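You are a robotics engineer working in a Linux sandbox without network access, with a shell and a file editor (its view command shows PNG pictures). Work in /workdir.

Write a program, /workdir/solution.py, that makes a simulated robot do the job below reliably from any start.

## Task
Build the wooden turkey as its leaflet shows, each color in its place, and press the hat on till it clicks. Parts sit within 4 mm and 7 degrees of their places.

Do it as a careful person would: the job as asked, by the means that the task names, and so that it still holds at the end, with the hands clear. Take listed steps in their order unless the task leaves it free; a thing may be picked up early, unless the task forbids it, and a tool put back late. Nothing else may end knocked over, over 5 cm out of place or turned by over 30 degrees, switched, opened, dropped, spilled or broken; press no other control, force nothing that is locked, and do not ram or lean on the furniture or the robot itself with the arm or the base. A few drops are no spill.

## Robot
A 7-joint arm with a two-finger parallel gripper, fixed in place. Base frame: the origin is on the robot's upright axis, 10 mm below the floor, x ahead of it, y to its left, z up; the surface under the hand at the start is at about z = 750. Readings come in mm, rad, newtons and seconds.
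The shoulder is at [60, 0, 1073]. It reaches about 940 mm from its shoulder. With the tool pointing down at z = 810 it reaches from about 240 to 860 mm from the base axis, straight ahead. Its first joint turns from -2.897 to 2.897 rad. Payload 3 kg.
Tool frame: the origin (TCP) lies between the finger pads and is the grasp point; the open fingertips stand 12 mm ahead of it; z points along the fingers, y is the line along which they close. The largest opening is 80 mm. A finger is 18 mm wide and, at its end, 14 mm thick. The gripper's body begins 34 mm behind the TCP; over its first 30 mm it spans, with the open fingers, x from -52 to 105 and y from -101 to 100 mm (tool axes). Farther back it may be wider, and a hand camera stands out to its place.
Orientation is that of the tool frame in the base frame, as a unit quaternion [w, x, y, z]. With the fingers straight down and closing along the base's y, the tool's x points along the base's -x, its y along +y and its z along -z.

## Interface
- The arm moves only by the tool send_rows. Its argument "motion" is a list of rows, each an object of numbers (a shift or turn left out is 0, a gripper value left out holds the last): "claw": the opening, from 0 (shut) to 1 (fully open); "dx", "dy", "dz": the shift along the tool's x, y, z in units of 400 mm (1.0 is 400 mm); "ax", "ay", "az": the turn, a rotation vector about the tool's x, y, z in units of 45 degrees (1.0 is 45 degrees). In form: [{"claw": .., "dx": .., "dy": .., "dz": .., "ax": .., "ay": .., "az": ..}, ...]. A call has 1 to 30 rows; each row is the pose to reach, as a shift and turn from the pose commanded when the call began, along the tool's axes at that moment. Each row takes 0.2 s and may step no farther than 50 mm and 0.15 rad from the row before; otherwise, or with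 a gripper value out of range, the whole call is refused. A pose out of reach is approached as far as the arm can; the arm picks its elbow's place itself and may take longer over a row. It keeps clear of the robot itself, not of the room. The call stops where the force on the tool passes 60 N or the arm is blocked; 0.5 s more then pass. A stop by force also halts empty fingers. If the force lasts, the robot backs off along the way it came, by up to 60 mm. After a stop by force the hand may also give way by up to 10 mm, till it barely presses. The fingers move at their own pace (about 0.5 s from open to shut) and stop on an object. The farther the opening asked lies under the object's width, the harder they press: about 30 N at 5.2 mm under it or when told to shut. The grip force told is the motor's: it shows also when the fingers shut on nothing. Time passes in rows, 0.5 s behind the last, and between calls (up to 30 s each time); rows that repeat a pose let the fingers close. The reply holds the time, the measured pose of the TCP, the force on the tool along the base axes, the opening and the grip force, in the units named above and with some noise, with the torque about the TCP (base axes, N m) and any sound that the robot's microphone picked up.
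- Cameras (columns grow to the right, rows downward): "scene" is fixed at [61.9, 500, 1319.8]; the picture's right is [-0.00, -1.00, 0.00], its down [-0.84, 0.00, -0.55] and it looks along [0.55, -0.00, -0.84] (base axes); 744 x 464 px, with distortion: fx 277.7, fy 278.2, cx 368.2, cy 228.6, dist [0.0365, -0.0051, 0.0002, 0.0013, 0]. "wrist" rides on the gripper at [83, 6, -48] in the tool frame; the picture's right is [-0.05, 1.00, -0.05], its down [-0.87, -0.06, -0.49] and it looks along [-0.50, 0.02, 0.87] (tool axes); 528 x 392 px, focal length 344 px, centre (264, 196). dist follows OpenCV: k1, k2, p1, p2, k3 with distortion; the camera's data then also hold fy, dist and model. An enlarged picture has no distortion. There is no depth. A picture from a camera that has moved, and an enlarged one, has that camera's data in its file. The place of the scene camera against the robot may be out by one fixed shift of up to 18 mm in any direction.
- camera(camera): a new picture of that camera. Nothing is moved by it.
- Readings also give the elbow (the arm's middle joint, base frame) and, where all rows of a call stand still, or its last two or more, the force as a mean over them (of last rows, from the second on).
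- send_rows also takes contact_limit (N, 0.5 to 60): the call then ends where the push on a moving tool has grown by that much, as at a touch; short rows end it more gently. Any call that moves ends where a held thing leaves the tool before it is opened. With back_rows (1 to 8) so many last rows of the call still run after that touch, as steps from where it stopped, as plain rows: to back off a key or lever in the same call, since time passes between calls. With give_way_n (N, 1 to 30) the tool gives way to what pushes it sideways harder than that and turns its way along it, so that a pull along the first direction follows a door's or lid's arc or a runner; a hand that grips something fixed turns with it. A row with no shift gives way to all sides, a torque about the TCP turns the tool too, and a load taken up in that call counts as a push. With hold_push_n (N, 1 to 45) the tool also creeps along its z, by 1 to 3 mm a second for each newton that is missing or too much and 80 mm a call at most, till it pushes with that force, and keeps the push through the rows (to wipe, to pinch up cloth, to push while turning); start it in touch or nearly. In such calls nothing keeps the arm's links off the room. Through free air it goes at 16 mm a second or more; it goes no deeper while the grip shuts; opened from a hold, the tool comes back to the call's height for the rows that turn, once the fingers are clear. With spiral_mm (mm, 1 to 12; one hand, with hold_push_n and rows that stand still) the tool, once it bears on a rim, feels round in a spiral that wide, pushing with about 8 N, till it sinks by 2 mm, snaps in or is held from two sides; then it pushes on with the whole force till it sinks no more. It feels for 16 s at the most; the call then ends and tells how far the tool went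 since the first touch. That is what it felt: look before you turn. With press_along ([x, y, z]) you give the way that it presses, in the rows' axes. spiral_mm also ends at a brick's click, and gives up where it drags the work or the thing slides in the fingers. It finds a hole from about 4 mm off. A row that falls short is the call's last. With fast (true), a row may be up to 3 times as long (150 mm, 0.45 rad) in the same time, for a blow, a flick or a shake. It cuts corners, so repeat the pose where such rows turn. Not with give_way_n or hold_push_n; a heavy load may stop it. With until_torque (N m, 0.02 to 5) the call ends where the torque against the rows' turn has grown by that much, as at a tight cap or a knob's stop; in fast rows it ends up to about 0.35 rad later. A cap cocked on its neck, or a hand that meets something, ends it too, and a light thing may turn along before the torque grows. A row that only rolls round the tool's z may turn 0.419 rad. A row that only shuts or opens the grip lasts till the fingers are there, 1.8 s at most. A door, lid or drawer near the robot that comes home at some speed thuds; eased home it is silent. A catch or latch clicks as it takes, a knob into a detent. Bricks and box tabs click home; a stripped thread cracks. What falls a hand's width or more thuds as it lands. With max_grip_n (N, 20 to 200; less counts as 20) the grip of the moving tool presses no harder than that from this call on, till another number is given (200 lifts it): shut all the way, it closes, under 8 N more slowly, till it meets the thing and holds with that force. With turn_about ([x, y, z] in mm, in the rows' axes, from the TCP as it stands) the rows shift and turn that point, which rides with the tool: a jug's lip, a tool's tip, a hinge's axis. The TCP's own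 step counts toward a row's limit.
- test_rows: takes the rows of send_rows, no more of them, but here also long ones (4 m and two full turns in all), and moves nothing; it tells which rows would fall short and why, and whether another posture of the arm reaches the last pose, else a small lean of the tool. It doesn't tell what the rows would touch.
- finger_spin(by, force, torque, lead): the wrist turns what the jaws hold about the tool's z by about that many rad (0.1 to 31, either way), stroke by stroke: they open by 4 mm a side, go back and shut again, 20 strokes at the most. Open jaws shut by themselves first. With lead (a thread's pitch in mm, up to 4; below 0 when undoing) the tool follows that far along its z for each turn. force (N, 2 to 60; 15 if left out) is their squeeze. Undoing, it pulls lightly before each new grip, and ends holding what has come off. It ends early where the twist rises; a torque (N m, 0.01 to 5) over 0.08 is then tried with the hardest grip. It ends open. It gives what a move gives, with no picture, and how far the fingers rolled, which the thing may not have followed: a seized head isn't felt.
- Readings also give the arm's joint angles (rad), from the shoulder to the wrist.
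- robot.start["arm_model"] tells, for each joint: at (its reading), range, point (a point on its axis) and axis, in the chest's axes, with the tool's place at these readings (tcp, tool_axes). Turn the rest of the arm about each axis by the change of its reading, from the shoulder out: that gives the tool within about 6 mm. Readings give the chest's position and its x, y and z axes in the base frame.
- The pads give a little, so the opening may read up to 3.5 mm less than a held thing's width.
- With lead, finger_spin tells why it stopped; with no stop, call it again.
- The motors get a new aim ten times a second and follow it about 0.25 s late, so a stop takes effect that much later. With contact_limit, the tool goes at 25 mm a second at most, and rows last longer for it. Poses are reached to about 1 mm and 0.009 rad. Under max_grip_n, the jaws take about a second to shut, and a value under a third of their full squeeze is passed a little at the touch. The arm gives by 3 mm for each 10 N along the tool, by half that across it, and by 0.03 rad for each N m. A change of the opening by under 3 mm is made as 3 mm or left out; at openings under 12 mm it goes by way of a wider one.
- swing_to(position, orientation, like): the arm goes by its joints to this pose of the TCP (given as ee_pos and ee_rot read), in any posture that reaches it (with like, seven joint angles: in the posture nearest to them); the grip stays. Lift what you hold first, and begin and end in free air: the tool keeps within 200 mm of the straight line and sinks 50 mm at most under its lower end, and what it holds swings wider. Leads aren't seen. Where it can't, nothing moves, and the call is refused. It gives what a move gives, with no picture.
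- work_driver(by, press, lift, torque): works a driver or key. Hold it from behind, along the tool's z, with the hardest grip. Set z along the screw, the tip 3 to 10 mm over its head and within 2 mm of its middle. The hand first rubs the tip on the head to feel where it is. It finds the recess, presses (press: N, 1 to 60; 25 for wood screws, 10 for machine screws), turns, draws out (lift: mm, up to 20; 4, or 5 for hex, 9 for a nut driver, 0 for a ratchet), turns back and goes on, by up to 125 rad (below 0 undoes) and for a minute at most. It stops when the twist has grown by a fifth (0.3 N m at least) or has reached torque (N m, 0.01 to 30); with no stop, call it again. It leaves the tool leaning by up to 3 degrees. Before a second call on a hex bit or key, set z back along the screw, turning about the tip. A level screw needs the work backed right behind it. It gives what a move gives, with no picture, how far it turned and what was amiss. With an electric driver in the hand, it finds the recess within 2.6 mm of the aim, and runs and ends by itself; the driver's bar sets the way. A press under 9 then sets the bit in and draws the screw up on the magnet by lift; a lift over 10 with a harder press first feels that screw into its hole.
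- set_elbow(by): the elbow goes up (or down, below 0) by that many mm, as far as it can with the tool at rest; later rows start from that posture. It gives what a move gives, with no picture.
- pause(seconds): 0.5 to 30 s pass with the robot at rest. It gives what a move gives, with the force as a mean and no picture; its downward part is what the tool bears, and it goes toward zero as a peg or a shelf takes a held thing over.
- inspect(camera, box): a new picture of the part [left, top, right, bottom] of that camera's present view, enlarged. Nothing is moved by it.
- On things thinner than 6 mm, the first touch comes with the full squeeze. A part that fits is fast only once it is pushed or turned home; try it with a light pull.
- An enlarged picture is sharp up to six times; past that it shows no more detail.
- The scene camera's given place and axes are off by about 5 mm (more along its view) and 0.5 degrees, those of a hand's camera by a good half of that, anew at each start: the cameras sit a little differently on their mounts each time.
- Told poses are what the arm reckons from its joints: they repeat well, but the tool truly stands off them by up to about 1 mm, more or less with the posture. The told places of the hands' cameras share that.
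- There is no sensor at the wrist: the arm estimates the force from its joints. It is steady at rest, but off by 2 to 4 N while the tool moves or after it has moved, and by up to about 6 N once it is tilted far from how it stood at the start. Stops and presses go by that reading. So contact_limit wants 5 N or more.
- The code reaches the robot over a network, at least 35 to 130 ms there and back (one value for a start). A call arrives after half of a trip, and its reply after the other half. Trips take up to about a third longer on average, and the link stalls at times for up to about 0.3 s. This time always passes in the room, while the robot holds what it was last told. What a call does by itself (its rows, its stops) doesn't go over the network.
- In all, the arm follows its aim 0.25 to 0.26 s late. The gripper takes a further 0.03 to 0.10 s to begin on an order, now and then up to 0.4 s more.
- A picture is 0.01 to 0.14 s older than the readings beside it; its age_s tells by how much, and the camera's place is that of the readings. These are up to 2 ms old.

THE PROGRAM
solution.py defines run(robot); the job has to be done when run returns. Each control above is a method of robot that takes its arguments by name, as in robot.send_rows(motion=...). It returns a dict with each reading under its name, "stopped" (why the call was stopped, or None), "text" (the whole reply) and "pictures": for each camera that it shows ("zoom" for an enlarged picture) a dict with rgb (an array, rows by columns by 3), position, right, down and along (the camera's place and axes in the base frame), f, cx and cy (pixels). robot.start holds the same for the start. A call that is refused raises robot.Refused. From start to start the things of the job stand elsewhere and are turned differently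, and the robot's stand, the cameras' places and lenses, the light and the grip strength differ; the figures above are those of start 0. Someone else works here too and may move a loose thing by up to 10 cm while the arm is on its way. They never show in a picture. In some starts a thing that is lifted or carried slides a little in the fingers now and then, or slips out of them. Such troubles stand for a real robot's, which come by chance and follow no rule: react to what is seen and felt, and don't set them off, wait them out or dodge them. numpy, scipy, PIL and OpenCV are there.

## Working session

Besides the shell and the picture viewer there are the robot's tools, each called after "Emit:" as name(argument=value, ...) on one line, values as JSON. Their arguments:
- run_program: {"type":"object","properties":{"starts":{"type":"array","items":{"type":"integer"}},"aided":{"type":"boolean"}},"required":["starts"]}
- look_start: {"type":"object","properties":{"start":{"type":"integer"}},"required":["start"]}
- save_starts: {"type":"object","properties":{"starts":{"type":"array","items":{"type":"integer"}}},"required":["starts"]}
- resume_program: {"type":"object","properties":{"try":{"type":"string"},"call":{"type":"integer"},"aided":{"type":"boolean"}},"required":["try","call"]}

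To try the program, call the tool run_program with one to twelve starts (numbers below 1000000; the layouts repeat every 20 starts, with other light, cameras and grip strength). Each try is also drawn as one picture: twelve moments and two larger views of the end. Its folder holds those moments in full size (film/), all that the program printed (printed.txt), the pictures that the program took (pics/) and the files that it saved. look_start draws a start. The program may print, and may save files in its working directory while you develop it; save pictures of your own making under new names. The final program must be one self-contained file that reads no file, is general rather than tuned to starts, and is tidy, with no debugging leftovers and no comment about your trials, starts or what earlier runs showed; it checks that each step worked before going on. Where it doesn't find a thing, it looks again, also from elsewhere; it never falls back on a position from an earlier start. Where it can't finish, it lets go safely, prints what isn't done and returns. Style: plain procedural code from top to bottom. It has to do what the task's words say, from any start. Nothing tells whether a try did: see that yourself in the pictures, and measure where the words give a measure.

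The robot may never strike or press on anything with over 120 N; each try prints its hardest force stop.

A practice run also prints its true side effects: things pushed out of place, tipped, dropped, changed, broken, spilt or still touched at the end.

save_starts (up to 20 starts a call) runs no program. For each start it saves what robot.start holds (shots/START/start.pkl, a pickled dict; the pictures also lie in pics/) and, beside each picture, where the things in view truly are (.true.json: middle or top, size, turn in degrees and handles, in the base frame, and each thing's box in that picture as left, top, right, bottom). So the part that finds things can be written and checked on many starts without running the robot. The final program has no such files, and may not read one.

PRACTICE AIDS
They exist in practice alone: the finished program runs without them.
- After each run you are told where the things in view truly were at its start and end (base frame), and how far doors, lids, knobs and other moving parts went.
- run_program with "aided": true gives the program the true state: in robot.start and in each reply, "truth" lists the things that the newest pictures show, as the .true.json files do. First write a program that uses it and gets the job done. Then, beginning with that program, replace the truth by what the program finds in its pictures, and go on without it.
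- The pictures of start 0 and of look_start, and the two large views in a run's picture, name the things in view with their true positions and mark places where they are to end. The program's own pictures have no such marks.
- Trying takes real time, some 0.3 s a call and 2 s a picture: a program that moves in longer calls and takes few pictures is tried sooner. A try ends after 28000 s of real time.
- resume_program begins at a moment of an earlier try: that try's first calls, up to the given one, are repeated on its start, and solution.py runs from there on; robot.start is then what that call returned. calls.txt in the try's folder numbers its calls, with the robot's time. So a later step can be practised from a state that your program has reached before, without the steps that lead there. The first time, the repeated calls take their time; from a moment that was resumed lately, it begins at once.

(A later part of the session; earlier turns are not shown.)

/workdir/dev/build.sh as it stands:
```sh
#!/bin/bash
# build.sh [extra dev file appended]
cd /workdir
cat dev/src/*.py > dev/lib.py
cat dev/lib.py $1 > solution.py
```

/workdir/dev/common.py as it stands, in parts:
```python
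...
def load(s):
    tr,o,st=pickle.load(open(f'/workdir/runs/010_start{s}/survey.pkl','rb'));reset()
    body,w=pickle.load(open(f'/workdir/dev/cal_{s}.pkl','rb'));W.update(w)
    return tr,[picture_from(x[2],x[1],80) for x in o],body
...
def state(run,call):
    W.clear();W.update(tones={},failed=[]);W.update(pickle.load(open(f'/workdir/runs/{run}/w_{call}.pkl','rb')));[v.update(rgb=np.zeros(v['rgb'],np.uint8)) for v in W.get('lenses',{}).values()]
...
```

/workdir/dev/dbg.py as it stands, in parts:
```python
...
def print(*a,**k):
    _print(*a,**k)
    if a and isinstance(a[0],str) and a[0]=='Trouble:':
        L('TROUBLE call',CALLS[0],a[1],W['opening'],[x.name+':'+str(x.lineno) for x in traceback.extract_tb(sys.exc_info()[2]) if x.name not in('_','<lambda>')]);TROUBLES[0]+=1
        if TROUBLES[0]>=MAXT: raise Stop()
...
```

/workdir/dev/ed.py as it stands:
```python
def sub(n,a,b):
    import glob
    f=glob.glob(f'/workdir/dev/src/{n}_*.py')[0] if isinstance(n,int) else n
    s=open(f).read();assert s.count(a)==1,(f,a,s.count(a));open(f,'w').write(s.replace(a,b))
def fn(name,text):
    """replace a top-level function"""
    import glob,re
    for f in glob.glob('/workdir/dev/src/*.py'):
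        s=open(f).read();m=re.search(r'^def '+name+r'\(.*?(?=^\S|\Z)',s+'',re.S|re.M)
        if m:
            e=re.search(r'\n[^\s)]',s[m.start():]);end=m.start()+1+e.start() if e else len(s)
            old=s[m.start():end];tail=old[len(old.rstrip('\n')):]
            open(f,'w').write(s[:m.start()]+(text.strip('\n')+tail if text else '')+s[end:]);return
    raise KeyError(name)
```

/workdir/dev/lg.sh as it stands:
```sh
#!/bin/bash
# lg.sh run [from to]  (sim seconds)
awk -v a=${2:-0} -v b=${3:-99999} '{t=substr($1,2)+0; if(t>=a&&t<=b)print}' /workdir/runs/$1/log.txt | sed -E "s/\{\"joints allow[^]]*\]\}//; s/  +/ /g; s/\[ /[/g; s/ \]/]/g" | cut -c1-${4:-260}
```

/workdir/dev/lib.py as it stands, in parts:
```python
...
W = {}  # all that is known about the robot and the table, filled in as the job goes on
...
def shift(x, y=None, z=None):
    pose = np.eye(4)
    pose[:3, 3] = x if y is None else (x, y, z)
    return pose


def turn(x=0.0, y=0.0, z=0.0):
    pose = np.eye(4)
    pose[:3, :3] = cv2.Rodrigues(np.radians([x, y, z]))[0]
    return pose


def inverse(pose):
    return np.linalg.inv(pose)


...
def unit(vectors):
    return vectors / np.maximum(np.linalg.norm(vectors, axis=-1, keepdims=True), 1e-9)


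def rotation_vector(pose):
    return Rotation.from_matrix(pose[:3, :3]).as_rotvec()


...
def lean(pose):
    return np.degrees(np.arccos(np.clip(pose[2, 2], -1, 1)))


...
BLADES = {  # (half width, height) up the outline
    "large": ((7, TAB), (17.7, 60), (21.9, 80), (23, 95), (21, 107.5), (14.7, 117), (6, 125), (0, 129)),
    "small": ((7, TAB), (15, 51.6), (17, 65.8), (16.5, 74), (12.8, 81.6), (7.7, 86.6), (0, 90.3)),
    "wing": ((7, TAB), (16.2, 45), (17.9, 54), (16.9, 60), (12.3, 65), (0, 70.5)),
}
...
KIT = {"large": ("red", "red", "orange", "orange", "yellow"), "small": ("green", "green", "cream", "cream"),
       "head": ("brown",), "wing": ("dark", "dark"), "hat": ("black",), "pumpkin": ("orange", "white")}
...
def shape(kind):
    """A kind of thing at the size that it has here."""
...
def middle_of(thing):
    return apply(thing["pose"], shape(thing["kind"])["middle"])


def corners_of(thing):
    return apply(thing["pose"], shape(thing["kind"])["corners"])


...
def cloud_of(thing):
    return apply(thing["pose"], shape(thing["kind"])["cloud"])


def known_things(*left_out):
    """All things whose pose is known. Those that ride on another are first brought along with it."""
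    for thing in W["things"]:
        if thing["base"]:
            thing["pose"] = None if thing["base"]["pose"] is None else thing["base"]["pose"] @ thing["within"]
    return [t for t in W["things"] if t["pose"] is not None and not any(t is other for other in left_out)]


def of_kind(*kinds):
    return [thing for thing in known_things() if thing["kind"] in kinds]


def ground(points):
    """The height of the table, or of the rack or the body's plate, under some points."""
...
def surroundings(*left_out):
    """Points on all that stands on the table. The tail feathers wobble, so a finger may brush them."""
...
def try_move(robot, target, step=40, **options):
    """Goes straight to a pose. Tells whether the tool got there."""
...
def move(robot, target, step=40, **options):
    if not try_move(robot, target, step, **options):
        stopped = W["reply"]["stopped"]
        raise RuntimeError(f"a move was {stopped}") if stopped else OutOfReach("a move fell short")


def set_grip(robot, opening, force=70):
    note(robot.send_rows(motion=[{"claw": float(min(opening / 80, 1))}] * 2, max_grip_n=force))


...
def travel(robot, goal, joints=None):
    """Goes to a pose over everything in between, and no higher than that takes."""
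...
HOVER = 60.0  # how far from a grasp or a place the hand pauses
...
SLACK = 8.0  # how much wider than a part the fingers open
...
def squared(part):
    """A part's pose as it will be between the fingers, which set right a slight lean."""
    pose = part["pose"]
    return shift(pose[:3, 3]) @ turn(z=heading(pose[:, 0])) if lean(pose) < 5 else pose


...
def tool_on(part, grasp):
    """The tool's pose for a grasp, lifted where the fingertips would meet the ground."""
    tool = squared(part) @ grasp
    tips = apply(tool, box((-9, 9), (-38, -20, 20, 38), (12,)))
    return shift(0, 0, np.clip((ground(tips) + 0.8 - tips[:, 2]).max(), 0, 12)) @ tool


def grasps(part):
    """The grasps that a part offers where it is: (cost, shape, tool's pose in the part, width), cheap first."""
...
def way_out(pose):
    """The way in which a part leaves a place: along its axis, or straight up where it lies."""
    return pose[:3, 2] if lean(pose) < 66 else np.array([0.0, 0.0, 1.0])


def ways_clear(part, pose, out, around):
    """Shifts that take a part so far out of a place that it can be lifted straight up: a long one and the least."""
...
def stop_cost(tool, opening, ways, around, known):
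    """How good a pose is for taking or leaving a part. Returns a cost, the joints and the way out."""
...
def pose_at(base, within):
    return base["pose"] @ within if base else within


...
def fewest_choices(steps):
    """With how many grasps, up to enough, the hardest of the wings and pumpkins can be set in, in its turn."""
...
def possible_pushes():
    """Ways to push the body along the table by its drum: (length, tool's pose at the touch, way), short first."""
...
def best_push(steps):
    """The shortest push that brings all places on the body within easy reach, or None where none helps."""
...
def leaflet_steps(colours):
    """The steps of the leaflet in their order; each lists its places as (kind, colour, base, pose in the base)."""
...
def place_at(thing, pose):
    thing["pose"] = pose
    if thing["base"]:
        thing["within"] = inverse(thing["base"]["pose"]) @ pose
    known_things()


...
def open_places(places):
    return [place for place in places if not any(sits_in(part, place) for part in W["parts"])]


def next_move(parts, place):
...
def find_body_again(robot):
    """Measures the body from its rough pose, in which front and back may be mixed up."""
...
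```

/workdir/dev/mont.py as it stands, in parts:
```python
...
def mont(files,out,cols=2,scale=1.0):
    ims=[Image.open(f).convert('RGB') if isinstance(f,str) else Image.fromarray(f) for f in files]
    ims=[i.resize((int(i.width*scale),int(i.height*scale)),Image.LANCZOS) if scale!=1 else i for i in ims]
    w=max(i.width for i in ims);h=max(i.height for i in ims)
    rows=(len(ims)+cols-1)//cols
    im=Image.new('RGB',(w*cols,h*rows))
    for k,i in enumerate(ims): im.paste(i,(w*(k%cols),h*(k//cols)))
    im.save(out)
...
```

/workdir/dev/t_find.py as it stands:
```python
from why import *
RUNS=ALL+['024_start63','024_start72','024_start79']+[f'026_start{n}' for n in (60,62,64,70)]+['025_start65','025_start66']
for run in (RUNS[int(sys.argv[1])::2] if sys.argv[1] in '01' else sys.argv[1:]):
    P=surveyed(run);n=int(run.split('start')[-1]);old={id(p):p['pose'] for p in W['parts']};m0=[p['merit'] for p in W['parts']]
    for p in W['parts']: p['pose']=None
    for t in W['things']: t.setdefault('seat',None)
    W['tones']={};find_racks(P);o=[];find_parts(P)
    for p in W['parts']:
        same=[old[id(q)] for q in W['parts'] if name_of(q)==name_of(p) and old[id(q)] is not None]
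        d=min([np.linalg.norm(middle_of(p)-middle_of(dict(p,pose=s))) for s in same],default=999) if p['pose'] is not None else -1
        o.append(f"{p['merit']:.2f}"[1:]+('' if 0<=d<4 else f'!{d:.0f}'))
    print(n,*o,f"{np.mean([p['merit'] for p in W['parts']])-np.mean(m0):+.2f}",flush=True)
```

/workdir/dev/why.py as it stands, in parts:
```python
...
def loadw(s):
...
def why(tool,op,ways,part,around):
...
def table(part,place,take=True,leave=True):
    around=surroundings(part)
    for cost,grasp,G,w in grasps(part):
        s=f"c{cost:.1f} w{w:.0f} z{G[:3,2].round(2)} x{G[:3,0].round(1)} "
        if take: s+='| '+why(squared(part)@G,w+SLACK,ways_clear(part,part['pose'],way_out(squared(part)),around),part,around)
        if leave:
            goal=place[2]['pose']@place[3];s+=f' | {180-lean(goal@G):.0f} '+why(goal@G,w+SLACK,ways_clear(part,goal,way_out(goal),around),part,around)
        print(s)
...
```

View /workdir/view/s.png

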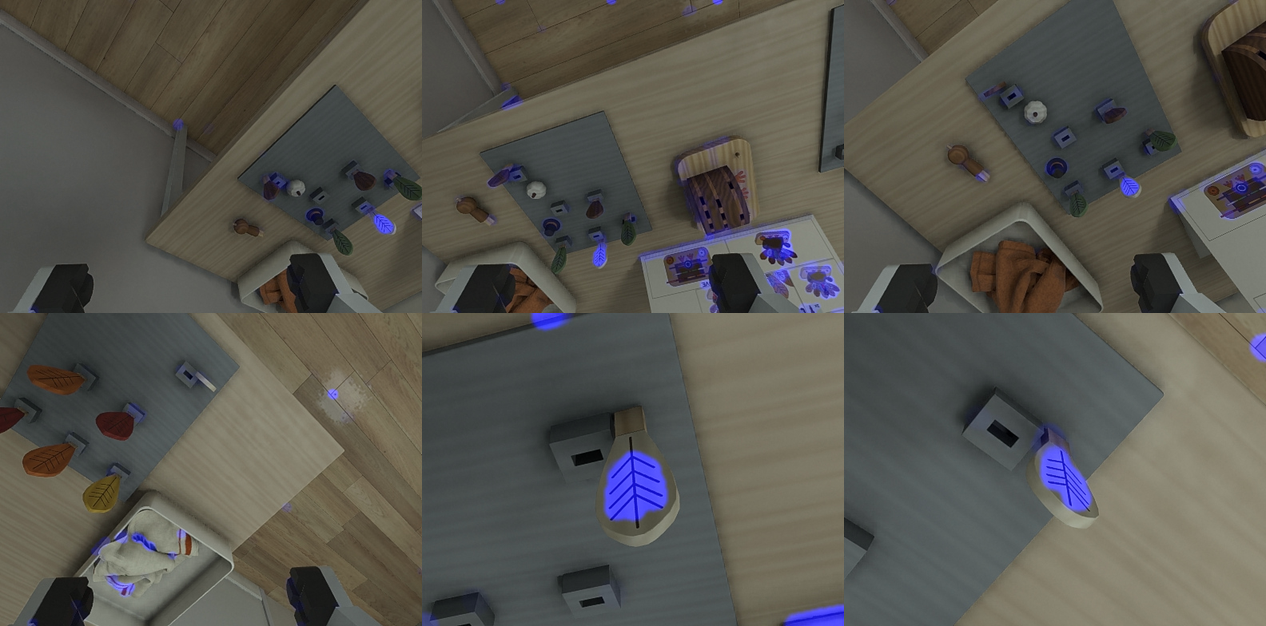

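```bash
cd /workdir; sed -i 's/cv2.MORPH_DILATE, 11)/cv2.MORPH_DILATE, 13)/' dev/src/2_fit.py; dev/build.sh dev/dbg.py; export OMP_NUM_THREADS=1 OPENBLAS_NUM_THREADS=1; (timeout 560 python dev/t_find.py 035_start102 035_start100 035_start101 035_start103 035_start108 035_start115 027_start87 032_start95 > /tmp/p1.txt 2>&1 &) ; timeout 560 python dev/t_find.py 035_start118 035_start119 032_start94 032_start96 027_start89 027_start90 035_start105 027_start81 > /tmp/p2.txt 2>&1; sleep 15; cat /tmp/p1.txt /tmp/p2.txt
```

```text
102 .76 .74 .77 .74 .72 .77 .74 .60!139 .56!654 .66 .74 .75 .76 .55 .76 +0.04
100 .70 .58 .74 .64 .66 .68 .64 .73 .68 .83 .71 .63 .75 .77 .75 +0.03
101 .84 .78 .81 .82 .82 .73 .81 .73 .67 .81 .70 .56 .72 .83 .76 +0.00
103 .71 .63 .77 .75 .77 .74 .70 .71 .73 .81 .73 .75 .71 .73 .71 +0.04
108 .80 .76 .83 .78 .77 .70 .68 .67 .66 .76 .73 .72 .68 .63 .81 -0.00
115 .78 .78 .75 .74 .74 .80 .75 .69 .60 .79 .78 .68 .75 .61 .77 -0.01
87 .80 .82 .83 .83 .85 .78 .69 .68 .57 .69 .75 .75 .63 .76 .75 -0.00
95 .76 .70 .75 .76 .74 .74 .71 .58 .54 .74 .73 .70 .66 .82 .73 -0.00
118 .76 .70 .78 .76 .72 .67 .64 .65 .64 .63 .64 .60 .70 .73 .65 +0.00
119 .82 .85 .83 .85 .83 .78 .74 .79 .77 .88 .78 .86 .68 .80 .71 +0.00
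94 .74 .64 .66 .67 .78 .77 .79 .73 .66 .89 .79 .78 .73 .71 .82 -0.00
96 .68 .82 .84 .84 .71 .82 .77 .75 .68 .77 .81 .79 .71 .62 .77 +0.02
89 .77 .85 .84 .84 .82 .74 .71 .68 .67 .81 .74 .72 .45 .70 .78 -0.00
90 .75 .78 .83 .84 .75 .80 .66 .76 .62 .76 .79 .79 .53 .81 .73 -0.01
105 .82 .70 .81 .82 .82 .76 .72 .69 .69 .82 .78 .79 .71 .72 .76 -0.00
81 .64 .79 .55 .79 .69 .67 .71 .73 .64 .78 .71 .60 .66 .80 .75 -0.02
```

```bash
cd /workdir; cp -r dev/src bak/src_ctx8_veins; grep -E "PUSHBODY|BODY" runs/035_start106/log.txt | head -4 | cut -c1-150; grep -E "follow body" runs/035_start106/log.txt | head -3 | cut -c1-150; ls runs/035_start106 | tr '\n' ' ' | cut -c1-600; cat > /tmp/v.py <<'EOF'
import sys;sys.path.insert(0,'dev')
from why import *
state('035_start106',455);steps=leaflet_steps(W['ans'])
print(W['body']['pose'][:3,3],fewest_choices(steps))
place=open_places(sum(steps,[]))[0];print(place[:2],(place[2]['pose']@place[3])[:3,3])
part=of_kind('wing')[0];print(middle_of(part))
import io,contextlib,collections
b=io.StringIO()
with contextlib.redirect_stdout(b): table(part,place)
L=b.getvalue().strip().split('\n');print(len(L))
print(collections.Counter(''.join(c for c in l.split('|')[2] if c.isalpha() or c==' ').strip() for l in L))
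print('\n'.join(l for l in L if 'hit' not in l.split('|')[2] and not l.endswith(' reach')))
EOF
python /tmp/v.py
```

```text
[105|52] PUSHBODY 100
[160|53] BODY 32 [0.89, 0.89, 0.38, 0.39] [-0.9 -3.8  0.3  0.   0.   0.1]
[777|171] BODY 139 [0.85, 0.81, 0.56, 0.55] [ 0.3 -0.1  0.4 -0.   0.   0. ]
[795|177] PUSHBODY None
[196|56]   follow body [39] [0.87, 0.87] [-0.1  0.3 -0.2  0.  -0.   0. ] 
[202|56]   follow body [39, 40] [0.9, 0.9] [ 0.1 -0.1 -0.1  0.   0.  -0. ] 
[210|57]   follow body [41] [0.87, 0.87] [ 0.1 -0.1 -0.   0.   0.  -0.1] 
calls.txt film film.png log.txt pics printed.txt rec.pkl solution.py w0.pkl w_104.pkl w_1058.pkl w_1125.pkl w_1192.pkl w_1259.pkl w_126.pkl w_1326.pkl w_1357.pkl w_1368.pkl w_139.pkl w_1391.pkl w_1406.pkl w_1430.pkl w_1458.pkl w_1489.pkl w_1500.pkl w_1524.pkl w_1551.pkl w_1573.pkl w_1599.pkl w_161.pkl w_1622.pkl w_1635.pkl w_1657.pkl w_174.pkl w_196.pkl w_209.pkl w_231.pkl w_244.pkl w_266.pkl w_291.pkl w_314.pkl w_329.pkl w_353.pkl w_368.pkl w_392.pkl w_407.pkl w_429.pkl w_455.pkl w_522.pkl w_589.pkl w_656.pkl w_723.pkl w_790.pkl w_857.pkl w_924.pkl w_991.pkl 
[401.64 410.6  730.83] 0
('wing', 'dark') [413.95 445.77 785.32]
[609.82 278.6  770.33]
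190
Counter({'hit leaflet': 117, 'hit groundfence': 32, 'hit large': 26, 'out leaflet': 9, 'hit small': 6})
c1.2 w33 z[-0.11  0.82 -0.56] x[-0.2 -0.6 -0.8] | hit leaflet-40 | 67 out0 leaflet-1
c1.2 w33 z[-0.11  0.82 -0.56] x[0.2 0.6 0.8] | hit leaflet-40 | 67 out0 leaflet-1
c1.5 w34 z[-0.21  0.82 -0.53] x[-0.3 -0.6 -0.8] | hit leaflet-42 | 62 out1 leaflet-2
c1.5 w34 z[-0.15  0.91 -0.38] x[0.3 0.4 0.8] | hit leaflet-49 | 71 out1 leaflet1
c1.5 w34 z[-0.27  0.69 -0.67] x[0.3 0.7 0.6] | hit leaflet-18 | 54 out1 leaflet-4
c1.5 w34 z[-0.31  0.54 -0.78] x[-0.2 -0.8 -0.5] | hit leaflet-16 | 47 out0 leaflet-2
c1.5 w34 z[-0.21  0.82 -0.53] x[0.3 0.6 0.8] | hit leaflet-42 | 62 out1 leaflet-2
c1.5 w34 z[-0.31  0.54 -0.78] x[0.2 0.8 0.5] | back1 leaflet1 | 47 out0 leaflet-2
c1.5 w34 z[-0.27  0.69 -0.67] x[-0.3 -0.7 -0.6] | hit leaflet-21 | 54 out1 leaflet-4
```

```bash
cd /workdir; grep -E "find body|CAL|TROUBLE" runs/035_start106/log.txt | head -6 | cut -c1-150; cat > dev/top.py <<'EOF'
from why import *
def top(extra=(),f='view/s.png',c=None,k=1.0,size=800):
    im=np.full((size,size,3),255,np.uint8);c=W['body']['pose'][:2,3] if c is None else c
    def px(X): return np.c_[size/2-(X[:,1]-c[1])*k,size/2-(X[:,0]-c[0])*k].astype(int)
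    C={'rack':(200,200,220),'leaflet':(150,150,150),'holder':(0,0,255),'body':(150,80,30)}
    for X,col in [(W['clutter'],(255,0,255))]+[(cloud_of(t),C.get(t['kind'],(255,0,0))) for t in sorted(known_things(),key=lambda t:t['kind']!='rack')]+list(extra):
        for q in px(X): cv2.circle(im,tuple(q),1,col,-1)
    mont([im],f,1,1)
EOF
cat > /tmp/v.py <<'EOF'
import sys;sys.path.insert(0,'dev')
from top import *
steps=loadw('035_start106');b=W['body'];p=b['pose'];print(p[:3,3],fewest_choices(steps))
for length,tool,way in possible_pushes():
    b['pose']=shift(way*length)@p;print(length,way,fewest_choices(steps),end=';')
b['pose']=p;X=cloud_of(b);X=X[X[:,2]<W['table']+1]
state('035_start106',455);print([(l,w) for l,t,w in possible_pushes()])
top([(X,(0,200,0))],size=700,k=.8)
EOF
python /tmp/v.py
```

```text
[8|1] find body None 0.74 (array([431., 404., 764.]), 0)
[14|6] find body None 0.59 (array([427., 400., 769.]), 0)
[42|7] CAL 0.94
[42|7] CAL 0.38
[690|169] TROUBLE call 455 no way was found to bring a dark wing to its place 13.9 ['run:1923', 'build:1864', 'advance:1788', 'next_move:1773']
[795|259] TROUBLE call 522 no way was found to bring a dark wing to its place 13.9 ['run:1923', 'build:1864', 'advance:1788', 'next_move:1773']
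[424.19 395.95 730.72] 0
40 [-0.52 -0.86  0.  ] 4;40 [ 0.86 -0.52  0.  ] 0;40 [-0.86  0.52 -0.  ] 0;70 [-0.52 -0.86  0.  ] 1;70 [-0.86  0.52 -0.  ] 2;100 [-0.52 -0.86  0.  ] 0;100 [-0.86  0.52 -0.  ] 5;130 [-0.52 -0.86  0.  ] 0;[]
```

View /workdir/view/s.png

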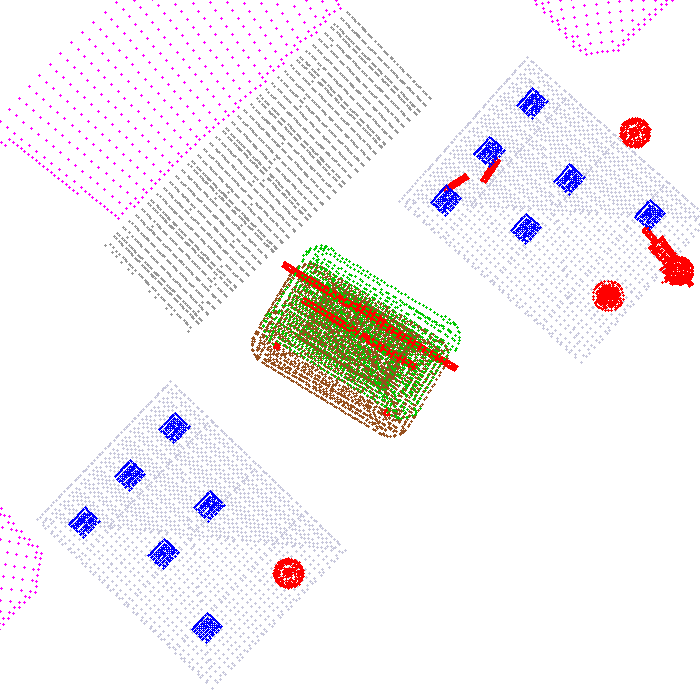

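```bash
cd /workdir; dev/lg.sh 035_start106 104 161; for r in 112 119 104 105 102; do echo $r; grep -A4 "PUSHBODY [0-9]" runs/035_start$r/log.txt | grep -E "mv|BODY"| sed -E "s/  +/ /g" | cut -c1-200; done; grep -h -A3 "PUSHBODY [0-9]" runs/02[5-9]*/log.txt runs/03[0-4]*/log.txt | grep -E "mv|PUSHB" | sed -E "s/  +/ /g" | cut -c1-170;  sed -n '84,96p' runs/035_start106/calls.txt
```

```text
[105|52] PUSHBODY 100
[144|52] mv [66.1 -39.4 3.4] F [-0.3 2.5 -0.8] stopped in row 9: the force on the tool changed by as much as was aske 
[160|53] BODY 32 [0.89, 0.89, 0.38, 0.39] [-0.9 -3.8 0.3 0. 0. 0.1]
[160|53] ADV call 104
112
[108|45] PUSHBODY 130
[142|45] mv [16.7 8.4 10.7] F [ 2.1 -2.2 -0.1] stopped in row 26: the force on the tool changed by as much as was ask 
[168|46] BODY 32 [0.92, 0.92, 0.39, 0.27] [-6.5 -1. -0.3 0. 0.1 0.2]
119
[102|25] PUSHBODY 40
[118|25] mv [1.9 0.3 2.7] F [5.1 2.2 3.1] None 
[141|26] BODY 32 [0.9, 0.9, 0.39, 0.39] [-0.4 -1.1 0.2 0. 0.1 0. ]
104
[106|50] PUSHBODY 70
[145|50] mv [0.1 0.9 1.9] F [1.5 4.1 3.3] None 
[163|51] BODY 32 [0.94, 0.94, 0.42, 0.34] [-1.8 -0. 0.2 0.1 -0. 0.2]
105
[112|36] PUSHBODY 70
[127|36] mv [-0.5 1.2 -0.3] F [-0.4 -0.2 0.5] None 
[134|36] mv [1.1 1. 2. ] F [0.4 3. 3.8] None 
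[154|37] BODY 32 [0.91, 0.9, 0.4, 0.3] [ 2.9 -0.4 0.1 -0. -0. 0.5]
102
[129|101] PUSHBODY 70
[169|101] mv [0.4 0.6 1.5] F [ 3.8 -0.9 3.5] None 
[188|102] BODY 32 [0.91, 0.91, 0.4, 0.33] [-2.8 -0.3 -0.4 -0. 0.1 -0.5]
[131|72] PUSHBODY 70
[172|72] mv [0.8 0.2 2.4] F [3.2 0. 3.9] None 
[121|70] PUSHBODY 70
[157|70] mv [-0.1 0.2 1.5] F [-0.6 0.4 3.9] None 
[110|41] PUSHBODY 70
[132|41] mv [2.6 3.5 4.8] F [4.6 6.5 5.1] None 
[106|43] PUSHBODY 100
[146|43] mv [ 1.4 -0.6 0.9] F [ 4.2 -2.4 1.5] None 
[132|75] PUSHBODY 70
[171|75] mv [1.4 0.9 2.3] F [3.1 1.8 2.9] None 
[122|75] PUSHBODY 70
[159|75] mv [-0.5 -0. 1.7] F [0.5 0.1 1.5] None 
[108|53] PUSHBODY 40
[147|53] mv [-0.4 -0.6 1.9] F [-4.7 0.3 4.2] None 
84 103.8 s swing_to
85 104.8 s pause
86 104.9 s inspect
87 135.4 s send_rows
88 138.4 s swing_to
89 141.4 s send_rows
90 144.0 s send_rows
91 144.8 s send_rows
92 146.1 s send_rows
93 148.2 s swing_to
94 149.3 s pause
95 149.3 s inspect
96 151.2 s swing_to
```

```bash
cd /workdir/dev; cat > /tmp/e.py <<'EOF'
from ed import *
fn('bring_near','''
def shove(robot, tool, way, length, opening, force):
    """Pushes along the ground with the fingers, from a pose where they touch. Returns how far they got."""
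    set_grip(robot, opening)
    travel(robot, shift(way * -12 + (0, 0, HOVER)) @ tool)
    W["retreat"] = W["aim"]
    move(robot, shift(way * -12) @ tool, 5, contact_limit=10)
    try_move(robot, shift(way * length) @ tool, 5.6, contact_limit=force)
    gone, W["retreat"] = way @ (W["aim"] - tool)[:3, 3], shift(way * -12 + (0, 0, HOVER)) @ W["aim"]
    move(robot, shift(way * -12) @ W["aim"])
    move(robot, W["retreat"], 15)
    W["retreat"] = None
    return gone


def bring_near(robot, steps):
    """Shifts the body where the hand would not get to all its places."""
    for _ in range(4):
        push = best_push(steps)
        if not push:
            break
        length, tool, way = push
        place_at(W["body"], shift(way * shove(robot, tool, way, length, 36, 25)) @ W["body"]["pose"])
        find_body_again(robot)
''')
EOF
PYTHONPATH=$PYTHONPATH:. python /tmp/e.py; cd ..; dev/build.sh dev/dbg.py; cat dev/t_lying.py; cat dev/drop.py; python -c "import mujoco" ; python -c "import pybullet"; ls /tmp/fail*
```

```text
from why import *
rng=np.random.default_rng(int(sys.argv[1]));N=int(sys.argv[2]);kinds=sys.argv[3].split(',')
for it in range(N):
    s=f'w{rng.choice([40,41,43,50,51,53,54,55,56,57,58])}';steps=loadw(s);kind=kinds[it%len(kinds)]
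    k=['large','small','wing','head','hat','pumpkin'].index(kind);i=rng.integers(len(steps[k]));mount_upto([sum(steps[:k],[])+steps[k][:i]],1);place=steps[k][i]
    part=[p for p in W['parts'] if p['kind']==kind and p['colour']==place[1] and not p['base']][0];a=middle_of(part);b=middle_of(W['body']);around=surroundings(part)
    while True:
        u=rng.random();spot=a*u+b*(1-u)+rng.normal(0,60,3);ways=ways_to_rest(kind);wi=rng.choice([1,1,1,2]) if kind in BLADES else rng.integers(len(ways))
        part['pose']=resting(kind,ways[wi][rng.integers(len(ways[wi]))],spot);c=cloud_of(part)
        if around.query(c)[0].min()>4 and (c[:,2]>ground(c)-.5).all() and np.hypot(*spot[:2])>420: break
    out=f'{it} {s} {kind}{i} way{wi}';t0=time.time()
    for n in range(5):
        try: m=next_move([part],place)
        except RuntimeError: out+=' FAIL';pickle.dump((dict(W,shapes={}),part,place),open(f'/tmp/fail{sys.argv[1]}_{it}.pkl','wb'));break
        T=tool_on(part,m['grasp']);goal=pose_at(m['base'],m['within'])
        out+=f" >{m['base']['kind'] if m['base'] else 'top' if goal[2,3]-W['table']>20 and kind in BLADES else 'spot%.0f'%lean(goal)}:{m['cost']:.0f}(w{m['width']:.0f},t{180-lean(T):.0f})";part['pose']=goal
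        if m['base'] is place[2]: break
    print(out,round(time.time()-t0),flush=True)

MAXT=14;DROPPED=set()
def drop(robot,where):
    mode=mode_of(robot)
    k=W['held']['kind']
    if where==mode and k not in DROPPED and k in KINDS:
        DROPPED.add(k);L('DROP',k);_print('drop',k,mode);robot.send_rows(motion=[{'claw':(W['opening']+8)/80}]*2);note(robot.send_rows(motion=[{'claw':0.}]*2))
@wrap('fetch')
def _(f,robot,m):
    f(robot,m);drop(robot,0)
@wrap('line_up')
def _(f,robot,m,*a):
    if m['base'] and m['base']['kind']!='holder': drop(robot,1)
    return f(robot,m,*a)
MODE=0;KINDS=KIT
@wrap('swing')
def _(f,robot,goal,joints,*a):
    if W['held'] and W['held']['kind'] not in DROPPED and mode_of(robot)==2:
        b=W['joints']*.55+joints*.45;f(robot,arm_at(b)[0],b);drop(robot,2)
    return f(robot,goal,joints,*a)
def mode_of(robot): return MODE or (1 if W['bearing']>30 else 2)
MODE=None
/tmp/fail0_0.pkl
/tmp/fail0_6.pkl
/tmp/fail1_1.pkl
/tmp/fail1_2.pkl
/tmp/fail1_4.pklTraceback (most recent call last):
  File "<string>", line 1, in <module>
    import pybullet
ModuleNotFoundError: No module named 'pybullet'
```

```bash
cd /workdir; mkdir -p dev/falls; cat > dev/mkfall.py <<'EOF'
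# drops my own models of the parts along planned paths, to get realistic resting poses
from why import *
import mujoco
rng=np.random.default_rng(int(sys.argv[1]))
def quat(p): return np.roll(Rotation.from_matrix(p[:3,:3]).as_quat(),1)
def S(v): return ' '.join(f'{x:.6f}' for x in np.ravel(v))
def simulate(part,vel):
    meshes={};out=[];free=[]
    for t in known_things():
        g=''
        for i,(_,c,_) in enumerate(shape(t['kind'])['pieces']):
            n=f"{t['kind']}{i}";meshes[n]=c/1000;g+=f'<geom type="mesh" mesh="{n}"/>'
        dyn=t is part or t['kind'] in KIT and not t['base'] and t['kind']!='large'
        if dyn: free.append(t)
        if dyn and t is not part: t['pose']=shift(0,0,max(0,(ground(corners_of(t))-corners_of(t)[:,2]).max()))@squared(t)
        out.append(f'<body pos="{S(t["pose"][:3,3]/1000)}" quat="{S(quat(t["pose"]))}">{"<freejoint/>"*dyn}{g}</body>')
    xml=f'''<mujoco><option timestep="0.001" cone="elliptic"/><default><geom density="600" friction="0.6 0.005 0.0003" condim="6" solref="0.005 1"/></default><asset>{"".join(f'<mesh name="{n}" vertex="{S(v)}"/>' for n,v in meshes.items())}</asset>
    <worldbody><geom type="plane" size="3 3 .1" pos="0 0 {W['table']/1000}"/>{"".join(out)}</worldbody></mujoco>'''
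    m=mujoco.MjModel.from_xml_string(xml);d=mujoco.MjData(m);k=[t is part for t in free].index(True)
    d.qvel[6*k:6*k+6]=np.r_[vel,rng.normal(0,1.5,3)]
    for _ in range(2000): mujoco.mj_step(m,d)
    moved=[]
    for i,t in enumerate(free):
        p=shift(d.qpos[7*i:7*i+3]*1000);p[:3,:3]=Rotation.from_quat(np.roll(d.qpos[7*i+3:7*i+7],-1)).as_matrix()
        if t is part or np.abs(corners_of(t)-corners_of(dict(t,pose=p))).max()>8: moved.append(([x is t for x in W['parts']].index(True),p))
    return moved
for run in sys.argv[2:]:
    steps=loadw(run);push=best_push(steps)
    if push: W['body']['pose']=shift(push[2]*push[0])@W['body']['pose']
    for n,place in enumerate(sum(steps,[])):
        kind,col,base,within=place
        for k in range(3):
            known_things();parts=[p for p in of_kind(kind) if p['colour']==col and not p['base']]
            m=next_move(parts,place);p=m['part'];T=tool_on(p,m['grasp']);G=inverse(squared(p))@T;goal=pose_at(m['base'],m['within'])
            if rng.random()<(.45 if kind in('large','small') else .8):
                a=shift(0,0,60)@p['pose'];b=shift(m['leave'][1]+(0,0,50))@goal;u=np.clip(rng.uniform(-.25,1.1),0,1)
                pose=shift(a[:3,3]*(1-u)+b[:3,3]*u+(0,0,60*(0<u<1)));pose[:3,:3]=(a@turn(*np.degrees(rotation_vector(inverse(a)@b))*u))[:3,:3];p['pose']=pose
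                moved=simulate(p,unit((b-a)[:3,3])*rng.uniform(0,.4)*(0<u<1))
                pickle.dump((dict(W,shapes={},lenses=None,reply=None),p,place,moved),open(f'dev/falls/{run[9:]}_{n}_{k}.pkl','wb'))
                print(run[9:],n,kind,round(u,1),[(W['parts'][i]['kind'],round(lean(q)),round(middle_of(dict(W['parts'][i],pose=q))[2]-W['table'])) for i,q in moved],flush=True)
            p['pose']=goal
            if m['base'] is base: p.update(base=base,within=m['within'],seat=(base,m['within']));break
EOF
export OMP_NUM_THREADS=1 OPENBLAS_NUM_THREADS=1; (timeout 570 python dev/mkfall.py 0 035_start100 035_start101 035_start103 035_start104 035_start105 > /tmp/p1.txt 2>&1 &) ; timeout 570 python dev/mkfall.py 1 035_start108 035_start112 035_start115 035_start118 035_start119 > /tmp/p2.txt 2>&1; cat /tmp/p1.txt /tmp/p2.txt | tr -d "'" | tr '\n' ';' | cut -c1-5000
```

```text
100 1 large 0.0 [(large, 93, 25), (small, 90, 12), (wing, 102, 20)];100 6 small 0.9 [(small, 115, 21), (wing, 102, 20)];100 8 small 0.3 [(small, 90, 3), (wing, 57, 33)];100 9 wing 0.3 [(wing, 84, 8)];100 10 wing 0.3 [(wing, 90, 13)];100 11 head 1.0 [(head, 83, 12)];100 11 head 0.2 [(head, 83, 23)];100 12 hat 0.9 [(hat, 0, 13)];100 13 pumpkin 0.0 [(pumpkin, 131, 25)];100 14 pumpkin 0.0 [(pumpkin, 50, 21)];101 0 large 1.0 [(large, 100, 15), (small, 90, 13), (hat, 21, 19)];101 1 large 1.0 [(large, 102, 16), (small, 90, 13), (hat, 21, 19)];101 8 small 0.7 [(small, 17, 138), (hat, 22, 19)];101 11 head 0.9 [(head, 83, 12), (hat, 22, 19)];101 13 pumpkin 0.1 [(pumpkin, 0, 18)];101 14 pumpkin 1.0 [(pumpkin, 131, 15)];103 1 large 0.8 [(large, 102, 16), (small, 98, 9), (small, 91, 12), (wing, 91, 11), (pumpkin, 32, 22)];103 2 large 0.2 [(large, 90, 26), (small, 98, 9), (small, 91, 12), (wing, 91, 11),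 (pumpkin, 32, 22)];103 3 large 0.9 [(large, 85, 8), (small, 98, 9), (small, 91, 12), (wing, 91, 11), (pumpkin, 32, 22)];103 6 small 0.3 [(small, 98, 9), (small, 91, 12), (small, 47, 54), (wing, 91, 11), (pumpkin, 32, 22)];103 10 wing 0.3 [(wing, 112, 26), (pumpkin, 32, 22)];103 11 head 0.2 [(head, 83, 25), (pumpkin, 32, 22)];103 13 pumpkin 0.9 [(pumpkin, 133, 15), (pumpkin, 32, 22)];103 14 pumpkin 0.2 [(pumpkin, 117, 17)];104 0 large 1.0 [(large, 90, 3), (small, 90, 3), (small, 90, 3), (small, 90, 3), (head, 83, 22)];104 6 small 0.0 [(small, 90, 3), (small, 90, 3), (small, 101, 11)];104 9 wing 0.0 [(wing, 78, 24)];108 2 large 1.0 [(large, 90, 3), (small, 90, 3), (small, 82, 9), (small, 82, 18)];108 4 large 0.8 [(large, 90, 3), (small, 90, 3), (small, 82, 9), (small, 82, 18)];108 6 small 0.3 [(small, 81, 9), (small, 98, 9)];108 10 wing 0.5 [(wing, 90, 3)];108 11 head 0.8 [(head, 83, 20)];108 11 head 0.0 [(head, 89, 31)];108 13 pumpkin 0.4 [(pumpkin, 132, 15)];108 14 pumpkin 0.0 [(pumpkin, 0, 28)];112 3 large 0.0 [(large, 90, 11), (small, 90, 19), (small, 100, 10), (small, 90, 26)];112 4 large 0.6 [(large, 84, 9), (small, 90, 19), (small, 100, 10), (small, 90, 26)];112 6 small 0.5 [(small, 90, 19), (small, 90, 13)];112 9 wing 0.8 [(wing, 81, 11)];112 10 wing 0.3 [(wing, 81, 12)];112 11 head 0.1 [(head, 83, 22)];112 11 head 0.6 [(head, 83, 13)];112 12 hat 0.5 [(hat, 112, 14)];112 13 pumpkin 0.1 [(pumpkin, 0, 17)];112 14 pumpkin 0.6 [(pumpkin, 115, 16)];115 0 large 0.4 [(large, 90, 3), (small, 71, 17), (small, 90, 13), (small, 103, 12), (head, 83, 22), (wing, 90, 3)];115 1 large 0.2 [(large, 90, 3), (small, 71, 17), (small, 90, 13), (small, 103, 12), (head, 83, 22), (wing, 90, 3)];115 7 small 0.4 [(small, 100, 12), (head, 83, 22), (wing, 90, 3)];115 8 small 0.8 [(small, 90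, 24), (head, 83, 22), (wing, 90, 3)];115 9 wing 0.9 [(head, 83, 22), (wing, 90, 3), (wing, 90, 3)];115 10 wing 0.9 [(head, 83, 22), (wing, 78, 13)];115 11 head 0.2 [(head, 97, 18)];115 11 head 0.2 [(head, 83, 15)];115 12 hat 0.4 [(hat, 0, 12)];115 13 pumpkin 1.0 [(pumpkin, 131, 14)];115 14 pumpkin 0.8 [(pumpkin, 0, 17)];118 0 large 0.3 [(large, 76, 38), (small, 90, 3), (small, 94, 6), (small, 83, 8), (small, 85, 19), (head, 95, 17), (wing, 90, 3), (wing, 91, 11)];118 1 large 0.8 [(large, 90, 3), (small, 90, 3), (small, 94, 6), (small, 83, 8), (small, 85, 19), (head, 95, 17), (wing, 90, 3), (wing, 91, 11)];118 2 large 0.8 [(large, 90, 3), (small, 90, 3), (small, 94, 6), (small, 83, 8), (small, 85, 19), (head, 95, 17), (wing, 90, 3), (wing, 91, 11)];118 6 small 0.0 [(small, 90, 3), (small, 94, 6), (small, 90, 11), (head, 95, 17), (wing, 90, 3), (wing, 91, 11)];118 7 small 0.4 [(small, 113, 19), (small, 94, 6), (head, 95, 17), (wing, 90, 3), (wing, 91, 11)];118 8 small 0.0 [(small, 100, 10), (head, 95, 17), (wing, 90, 3), (wing, 91, 11)];118 10 wing 0.7 [(head, 95, 17), (wing, 82, 11)];118 11 head 0.0 [(head, 95, 18)];118 11 head 0.8 [(head, 95, 17)];118 12 hat 0.0 [(hat, 0, 21)];118 13 pumpkin 0.4 [(pumpkin, 131, 14)];118 14 pumpkin 0.0 [(pumpkin, 0, 26)];119 0 large 0.2 [(large, 54, 62), (small, 84, 9), (small, 81, 10), (small, 90, 13)];119 2 large 0.0 [(large, 90, 27), (small, 84, 9), (small, 81, 10), (small, 90, 13)];119 3 large 0.8 [(large, 85, 9), (small, 84, 9), (small, 81, 10), (small, 90, 13)];119 4 large 0.0 [(large, 90, 12), (small, 84, 9), (small, 81, 10), (small, 90, 13)];119 5 small 0.8 [(small, 84, 9), (small, 90, 13)];119 8 small 0.5 [(small, 90, 24)];119 9 wing 0.5 [(wing, 81, 9)];119 10 wing 0.5 [(wing, 90, 3)];119 11 head 0.2 [(head, 83, 22)];119 11 head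 0.1 [(head, 83, 12)];119 13 pumpkin 0.0 [(pumpkin, 132, 25)];119 14 pumpkin 0.1 [(pumpkin, 0, 28)];
```

```bash
cd /workdir; ls dev/falls | wc -l; cat > dev/falls.py <<'EOF'
from why import *
def cases():
    out=[];seen=set()
    for f in sorted(glob.glob('dev/falls/*.pkl')):
        w,p,place,moved=pickle.load(open(f,'rb'));n=f[10:-4]
        for j,(i,q) in enumerate(moved):
            key=(n[:3],i,tuple(q[:2,3].round(-1)))
            if key not in seen and (w['parts'][i] is p or w['parts'][i]['kind']==p['kind'] in BLADES): seen.add(key);out.append(f'{n}:{j}')
    return out
def case(name):
    if name=='119':
        state('035_start119',265);steps=leaflet_steps(W['ans']);place=open_places(sum(steps,[]))[0]
        return [p for p in of_kind('large') if lean(p['pose'])>70][0],place
    n,j=name.split(':');w,p,place,moved=pickle.load(open(f'dev/falls/{n}.pkl','rb'));W.clear();W.update(w)
    i,q=moved[int(j)];part=W['parts'][i];part['pose']=q
    for i,q in moved:
        t=W['parts'][i]
        if t is p or t is not part and cKDTree(cloud_of(t)).query(cloud_of(part))[0].min()<3 or cKDTree(cloud_of(dict(t,pose=q))).query(cloud_of(part))[0].min()<3: t['pose']=q
    return part,place
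EOF
cat > dev/t_take.py <<'EOF'
from falls import *
import collections
C=cases()+['119'];bad=0
for name in C[int(sys.argv[1])::2]:
    part,place=case(name);around=surroundings(part);ways=ways_clear(part,part['pose'],way_out(squared(part)),around);G=grasps(part)
    ok=next((c for c,_,g,w in G if stop_cost(squared(part)@g,w+SLACK,ways,around,{})[0]<np.inf),None)
    if ok is None:
        bad+=1;m=middle_of(part);print(name,part['kind'],round(lean(part['pose'])),round(m[2]-W['table']),'r',round(np.hypot(*m[:2])),dict(collections.Counter(''.join(c for c in str(why(squared(part)@g,w+SLACK,ways,part,around)) if c.isalpha()) for _,_,g,w in G).most_common(3)),flush=True)
print(bad,len(C)//2)
EOF
export OMP_NUM_THREADS=1 OPENBLAS_NUM_THREADS=1; timeout 570 python dev/t_take.py 0 > /tmp/p1.txt 2>&1 & timeout 570 python dev/t_take.py 1 > /tmp/p2.txt 2>&1; wait; cat /tmp/p1.txt /tmp/p2.txt
```

```text
95
100_1_0:0 large 93 25 r 654 {'hitlarge': 2}
101_0_0:0 large 100 15 r 729 {'hitleaflet': 32, 'hitgroundfence': 7, 'hitbody': 1}
103_13_0:0 pumpkin 133 15 r 566 {'hitlarge': 28, 'hitgroundfence': 16, 'hitbody': 10}
103_6_0:1 small 91 12 r 824 {'hitclutter': 33, 'hitgroundfence': 9, 'hitsmall': 4}
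105_7_0:0 small 64 24 r 621 {'hitlarge': 24, 'hitgroundfence': 4, 'hitbody': 2}
112_10_0:0 wing 81 12 r 648 {}
112_6_0:0 small 90 19 r 763 {}
112_9_0:0 wing 81 11 r 702 {}
115_10_0:1 wing 78 13 r 691 {'hitlarge': 10, 'hitgroundfence': 6, 'hitbody': 6}
115_13_0:0 pumpkin 131 14 r 380 {'hitlarge': 20, 'hitgroundfence': 16, 'hitbody': 11}
118_10_0:1 wing 82 11 r 634 {}
118_6_0:0 small 90 3 r 883 {'hitclutter': 27, 'hitgroundfence': 21}
118_6_0:2 small 90 11 r 537 {'hithat': 24, 'hitgroundfence': 18, 'hitholder': 6}
119_10_0:0 wing 90 3 r 746 {'hitleaflet': 60, 'hitgroundfence': 15, 'hitholder': 1}
119_11_2:0 head 83 12 r 555 {'hitlarge': 95, 'hitgroundfence': 32, 'hitbody': 9}
119_8_0:0 small 90 24 r 600 {'hitbody': 26, 'hitlarge': 12, 'hitgroundfence': 7}
16 53
100_12_0:0 hat 0 13 r 654 {'hitgroundfence': 62, 'hitlarge': 49, 'hitbody': 35}
100_6_0:0 small 115 21 r 694 {'hitgroundfence': 17, 'hitbody': 14, 'hitlarge': 4}
100_9_0:0 wing 84 8 r 579 {'hitlarge': 7, 'hitbody': 5, 'hitgroundfence': 4}
101_8_0:0 small 17 138 r 555 {'hitlarge': 140, 'hitsmall': 4}
103_14_1:0 pumpkin 117 17 r 570 {'hitlarge': 15, 'hitwing': 14, 'hitgroundfence': 13}
103_2_0:0 large 90 26 r 563 {'hitlarge': 36, 'hitgroundfence': 9, 'hitwing': 2}
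103_6_0:0 small 98 9 r 871 {'hitgroundfence': 24, 'hitclutter': 17, 'hitwing': 1}
103_6_0:2 small 47 54 r 596 {'hitlarge': 82, 'hitbody': 35, 'hitsmall': 8}
104_10_0:0 wing 90 13 r 879 {'hitgroundfence': 35, 'hitclutter': 30, 'hitholder': 11}
104_6_0:2 small 101 11 r 817 {'hitleaflet': 19, 'hitgroundfence': 12, 'reach': 6}
105_10_0:0 wing 127 22 r 611 {'hitgroundfence': 9, 'hitleaflet': 8, 'hitlarge': 4}
108_10_0:0 wing 90 3 r 686 {'hitbody': 36, 'hitgroundfence': 16, 'hitleaflet': 9}
108_4_0:0 large 90 3 r 461 {'hitlarge': 29, 'hitgroundfence': 15, 'hitbody': 4}
108_6_0:1 small 98 9 r 674 {'hitleaflet': 17, 'hitbody': 12, 'hitgroundfence': 11}
115_14_0:0 pumpkin 0 17 r 623 {'hitlarge': 110, 'hitgroundfence': 57, 'hitwing': 32}
115_7_0:0 small 100 12 r 588 {'hitgroundfence': 6, 'hitbody': 5, 'hitsmall': 3}
118_0_0:0 large 76 38 r 591 {'hitbody': 20, 'hitgroundfence': 4}
118_6_0:1 small 94 6 r 823 {'hitleaflet': 29, 'hitgroundfence': 17, 'hitwing': 2}
119_0_0:0 large 54 62 r 597 {'hitbody': 96, 'hitgroundfence': 2, 'reach': 2}
119_2_0:0 large 90 27 r 695 {'hitholder': 18, 'hitleaflet': 15, 'hitgroundfence': 9}
119_4_0:0 large 90 12 r 729 {'hitholder': 22, 'hitsmall': 10, 'hitgroundfence': 10}
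21 53
```

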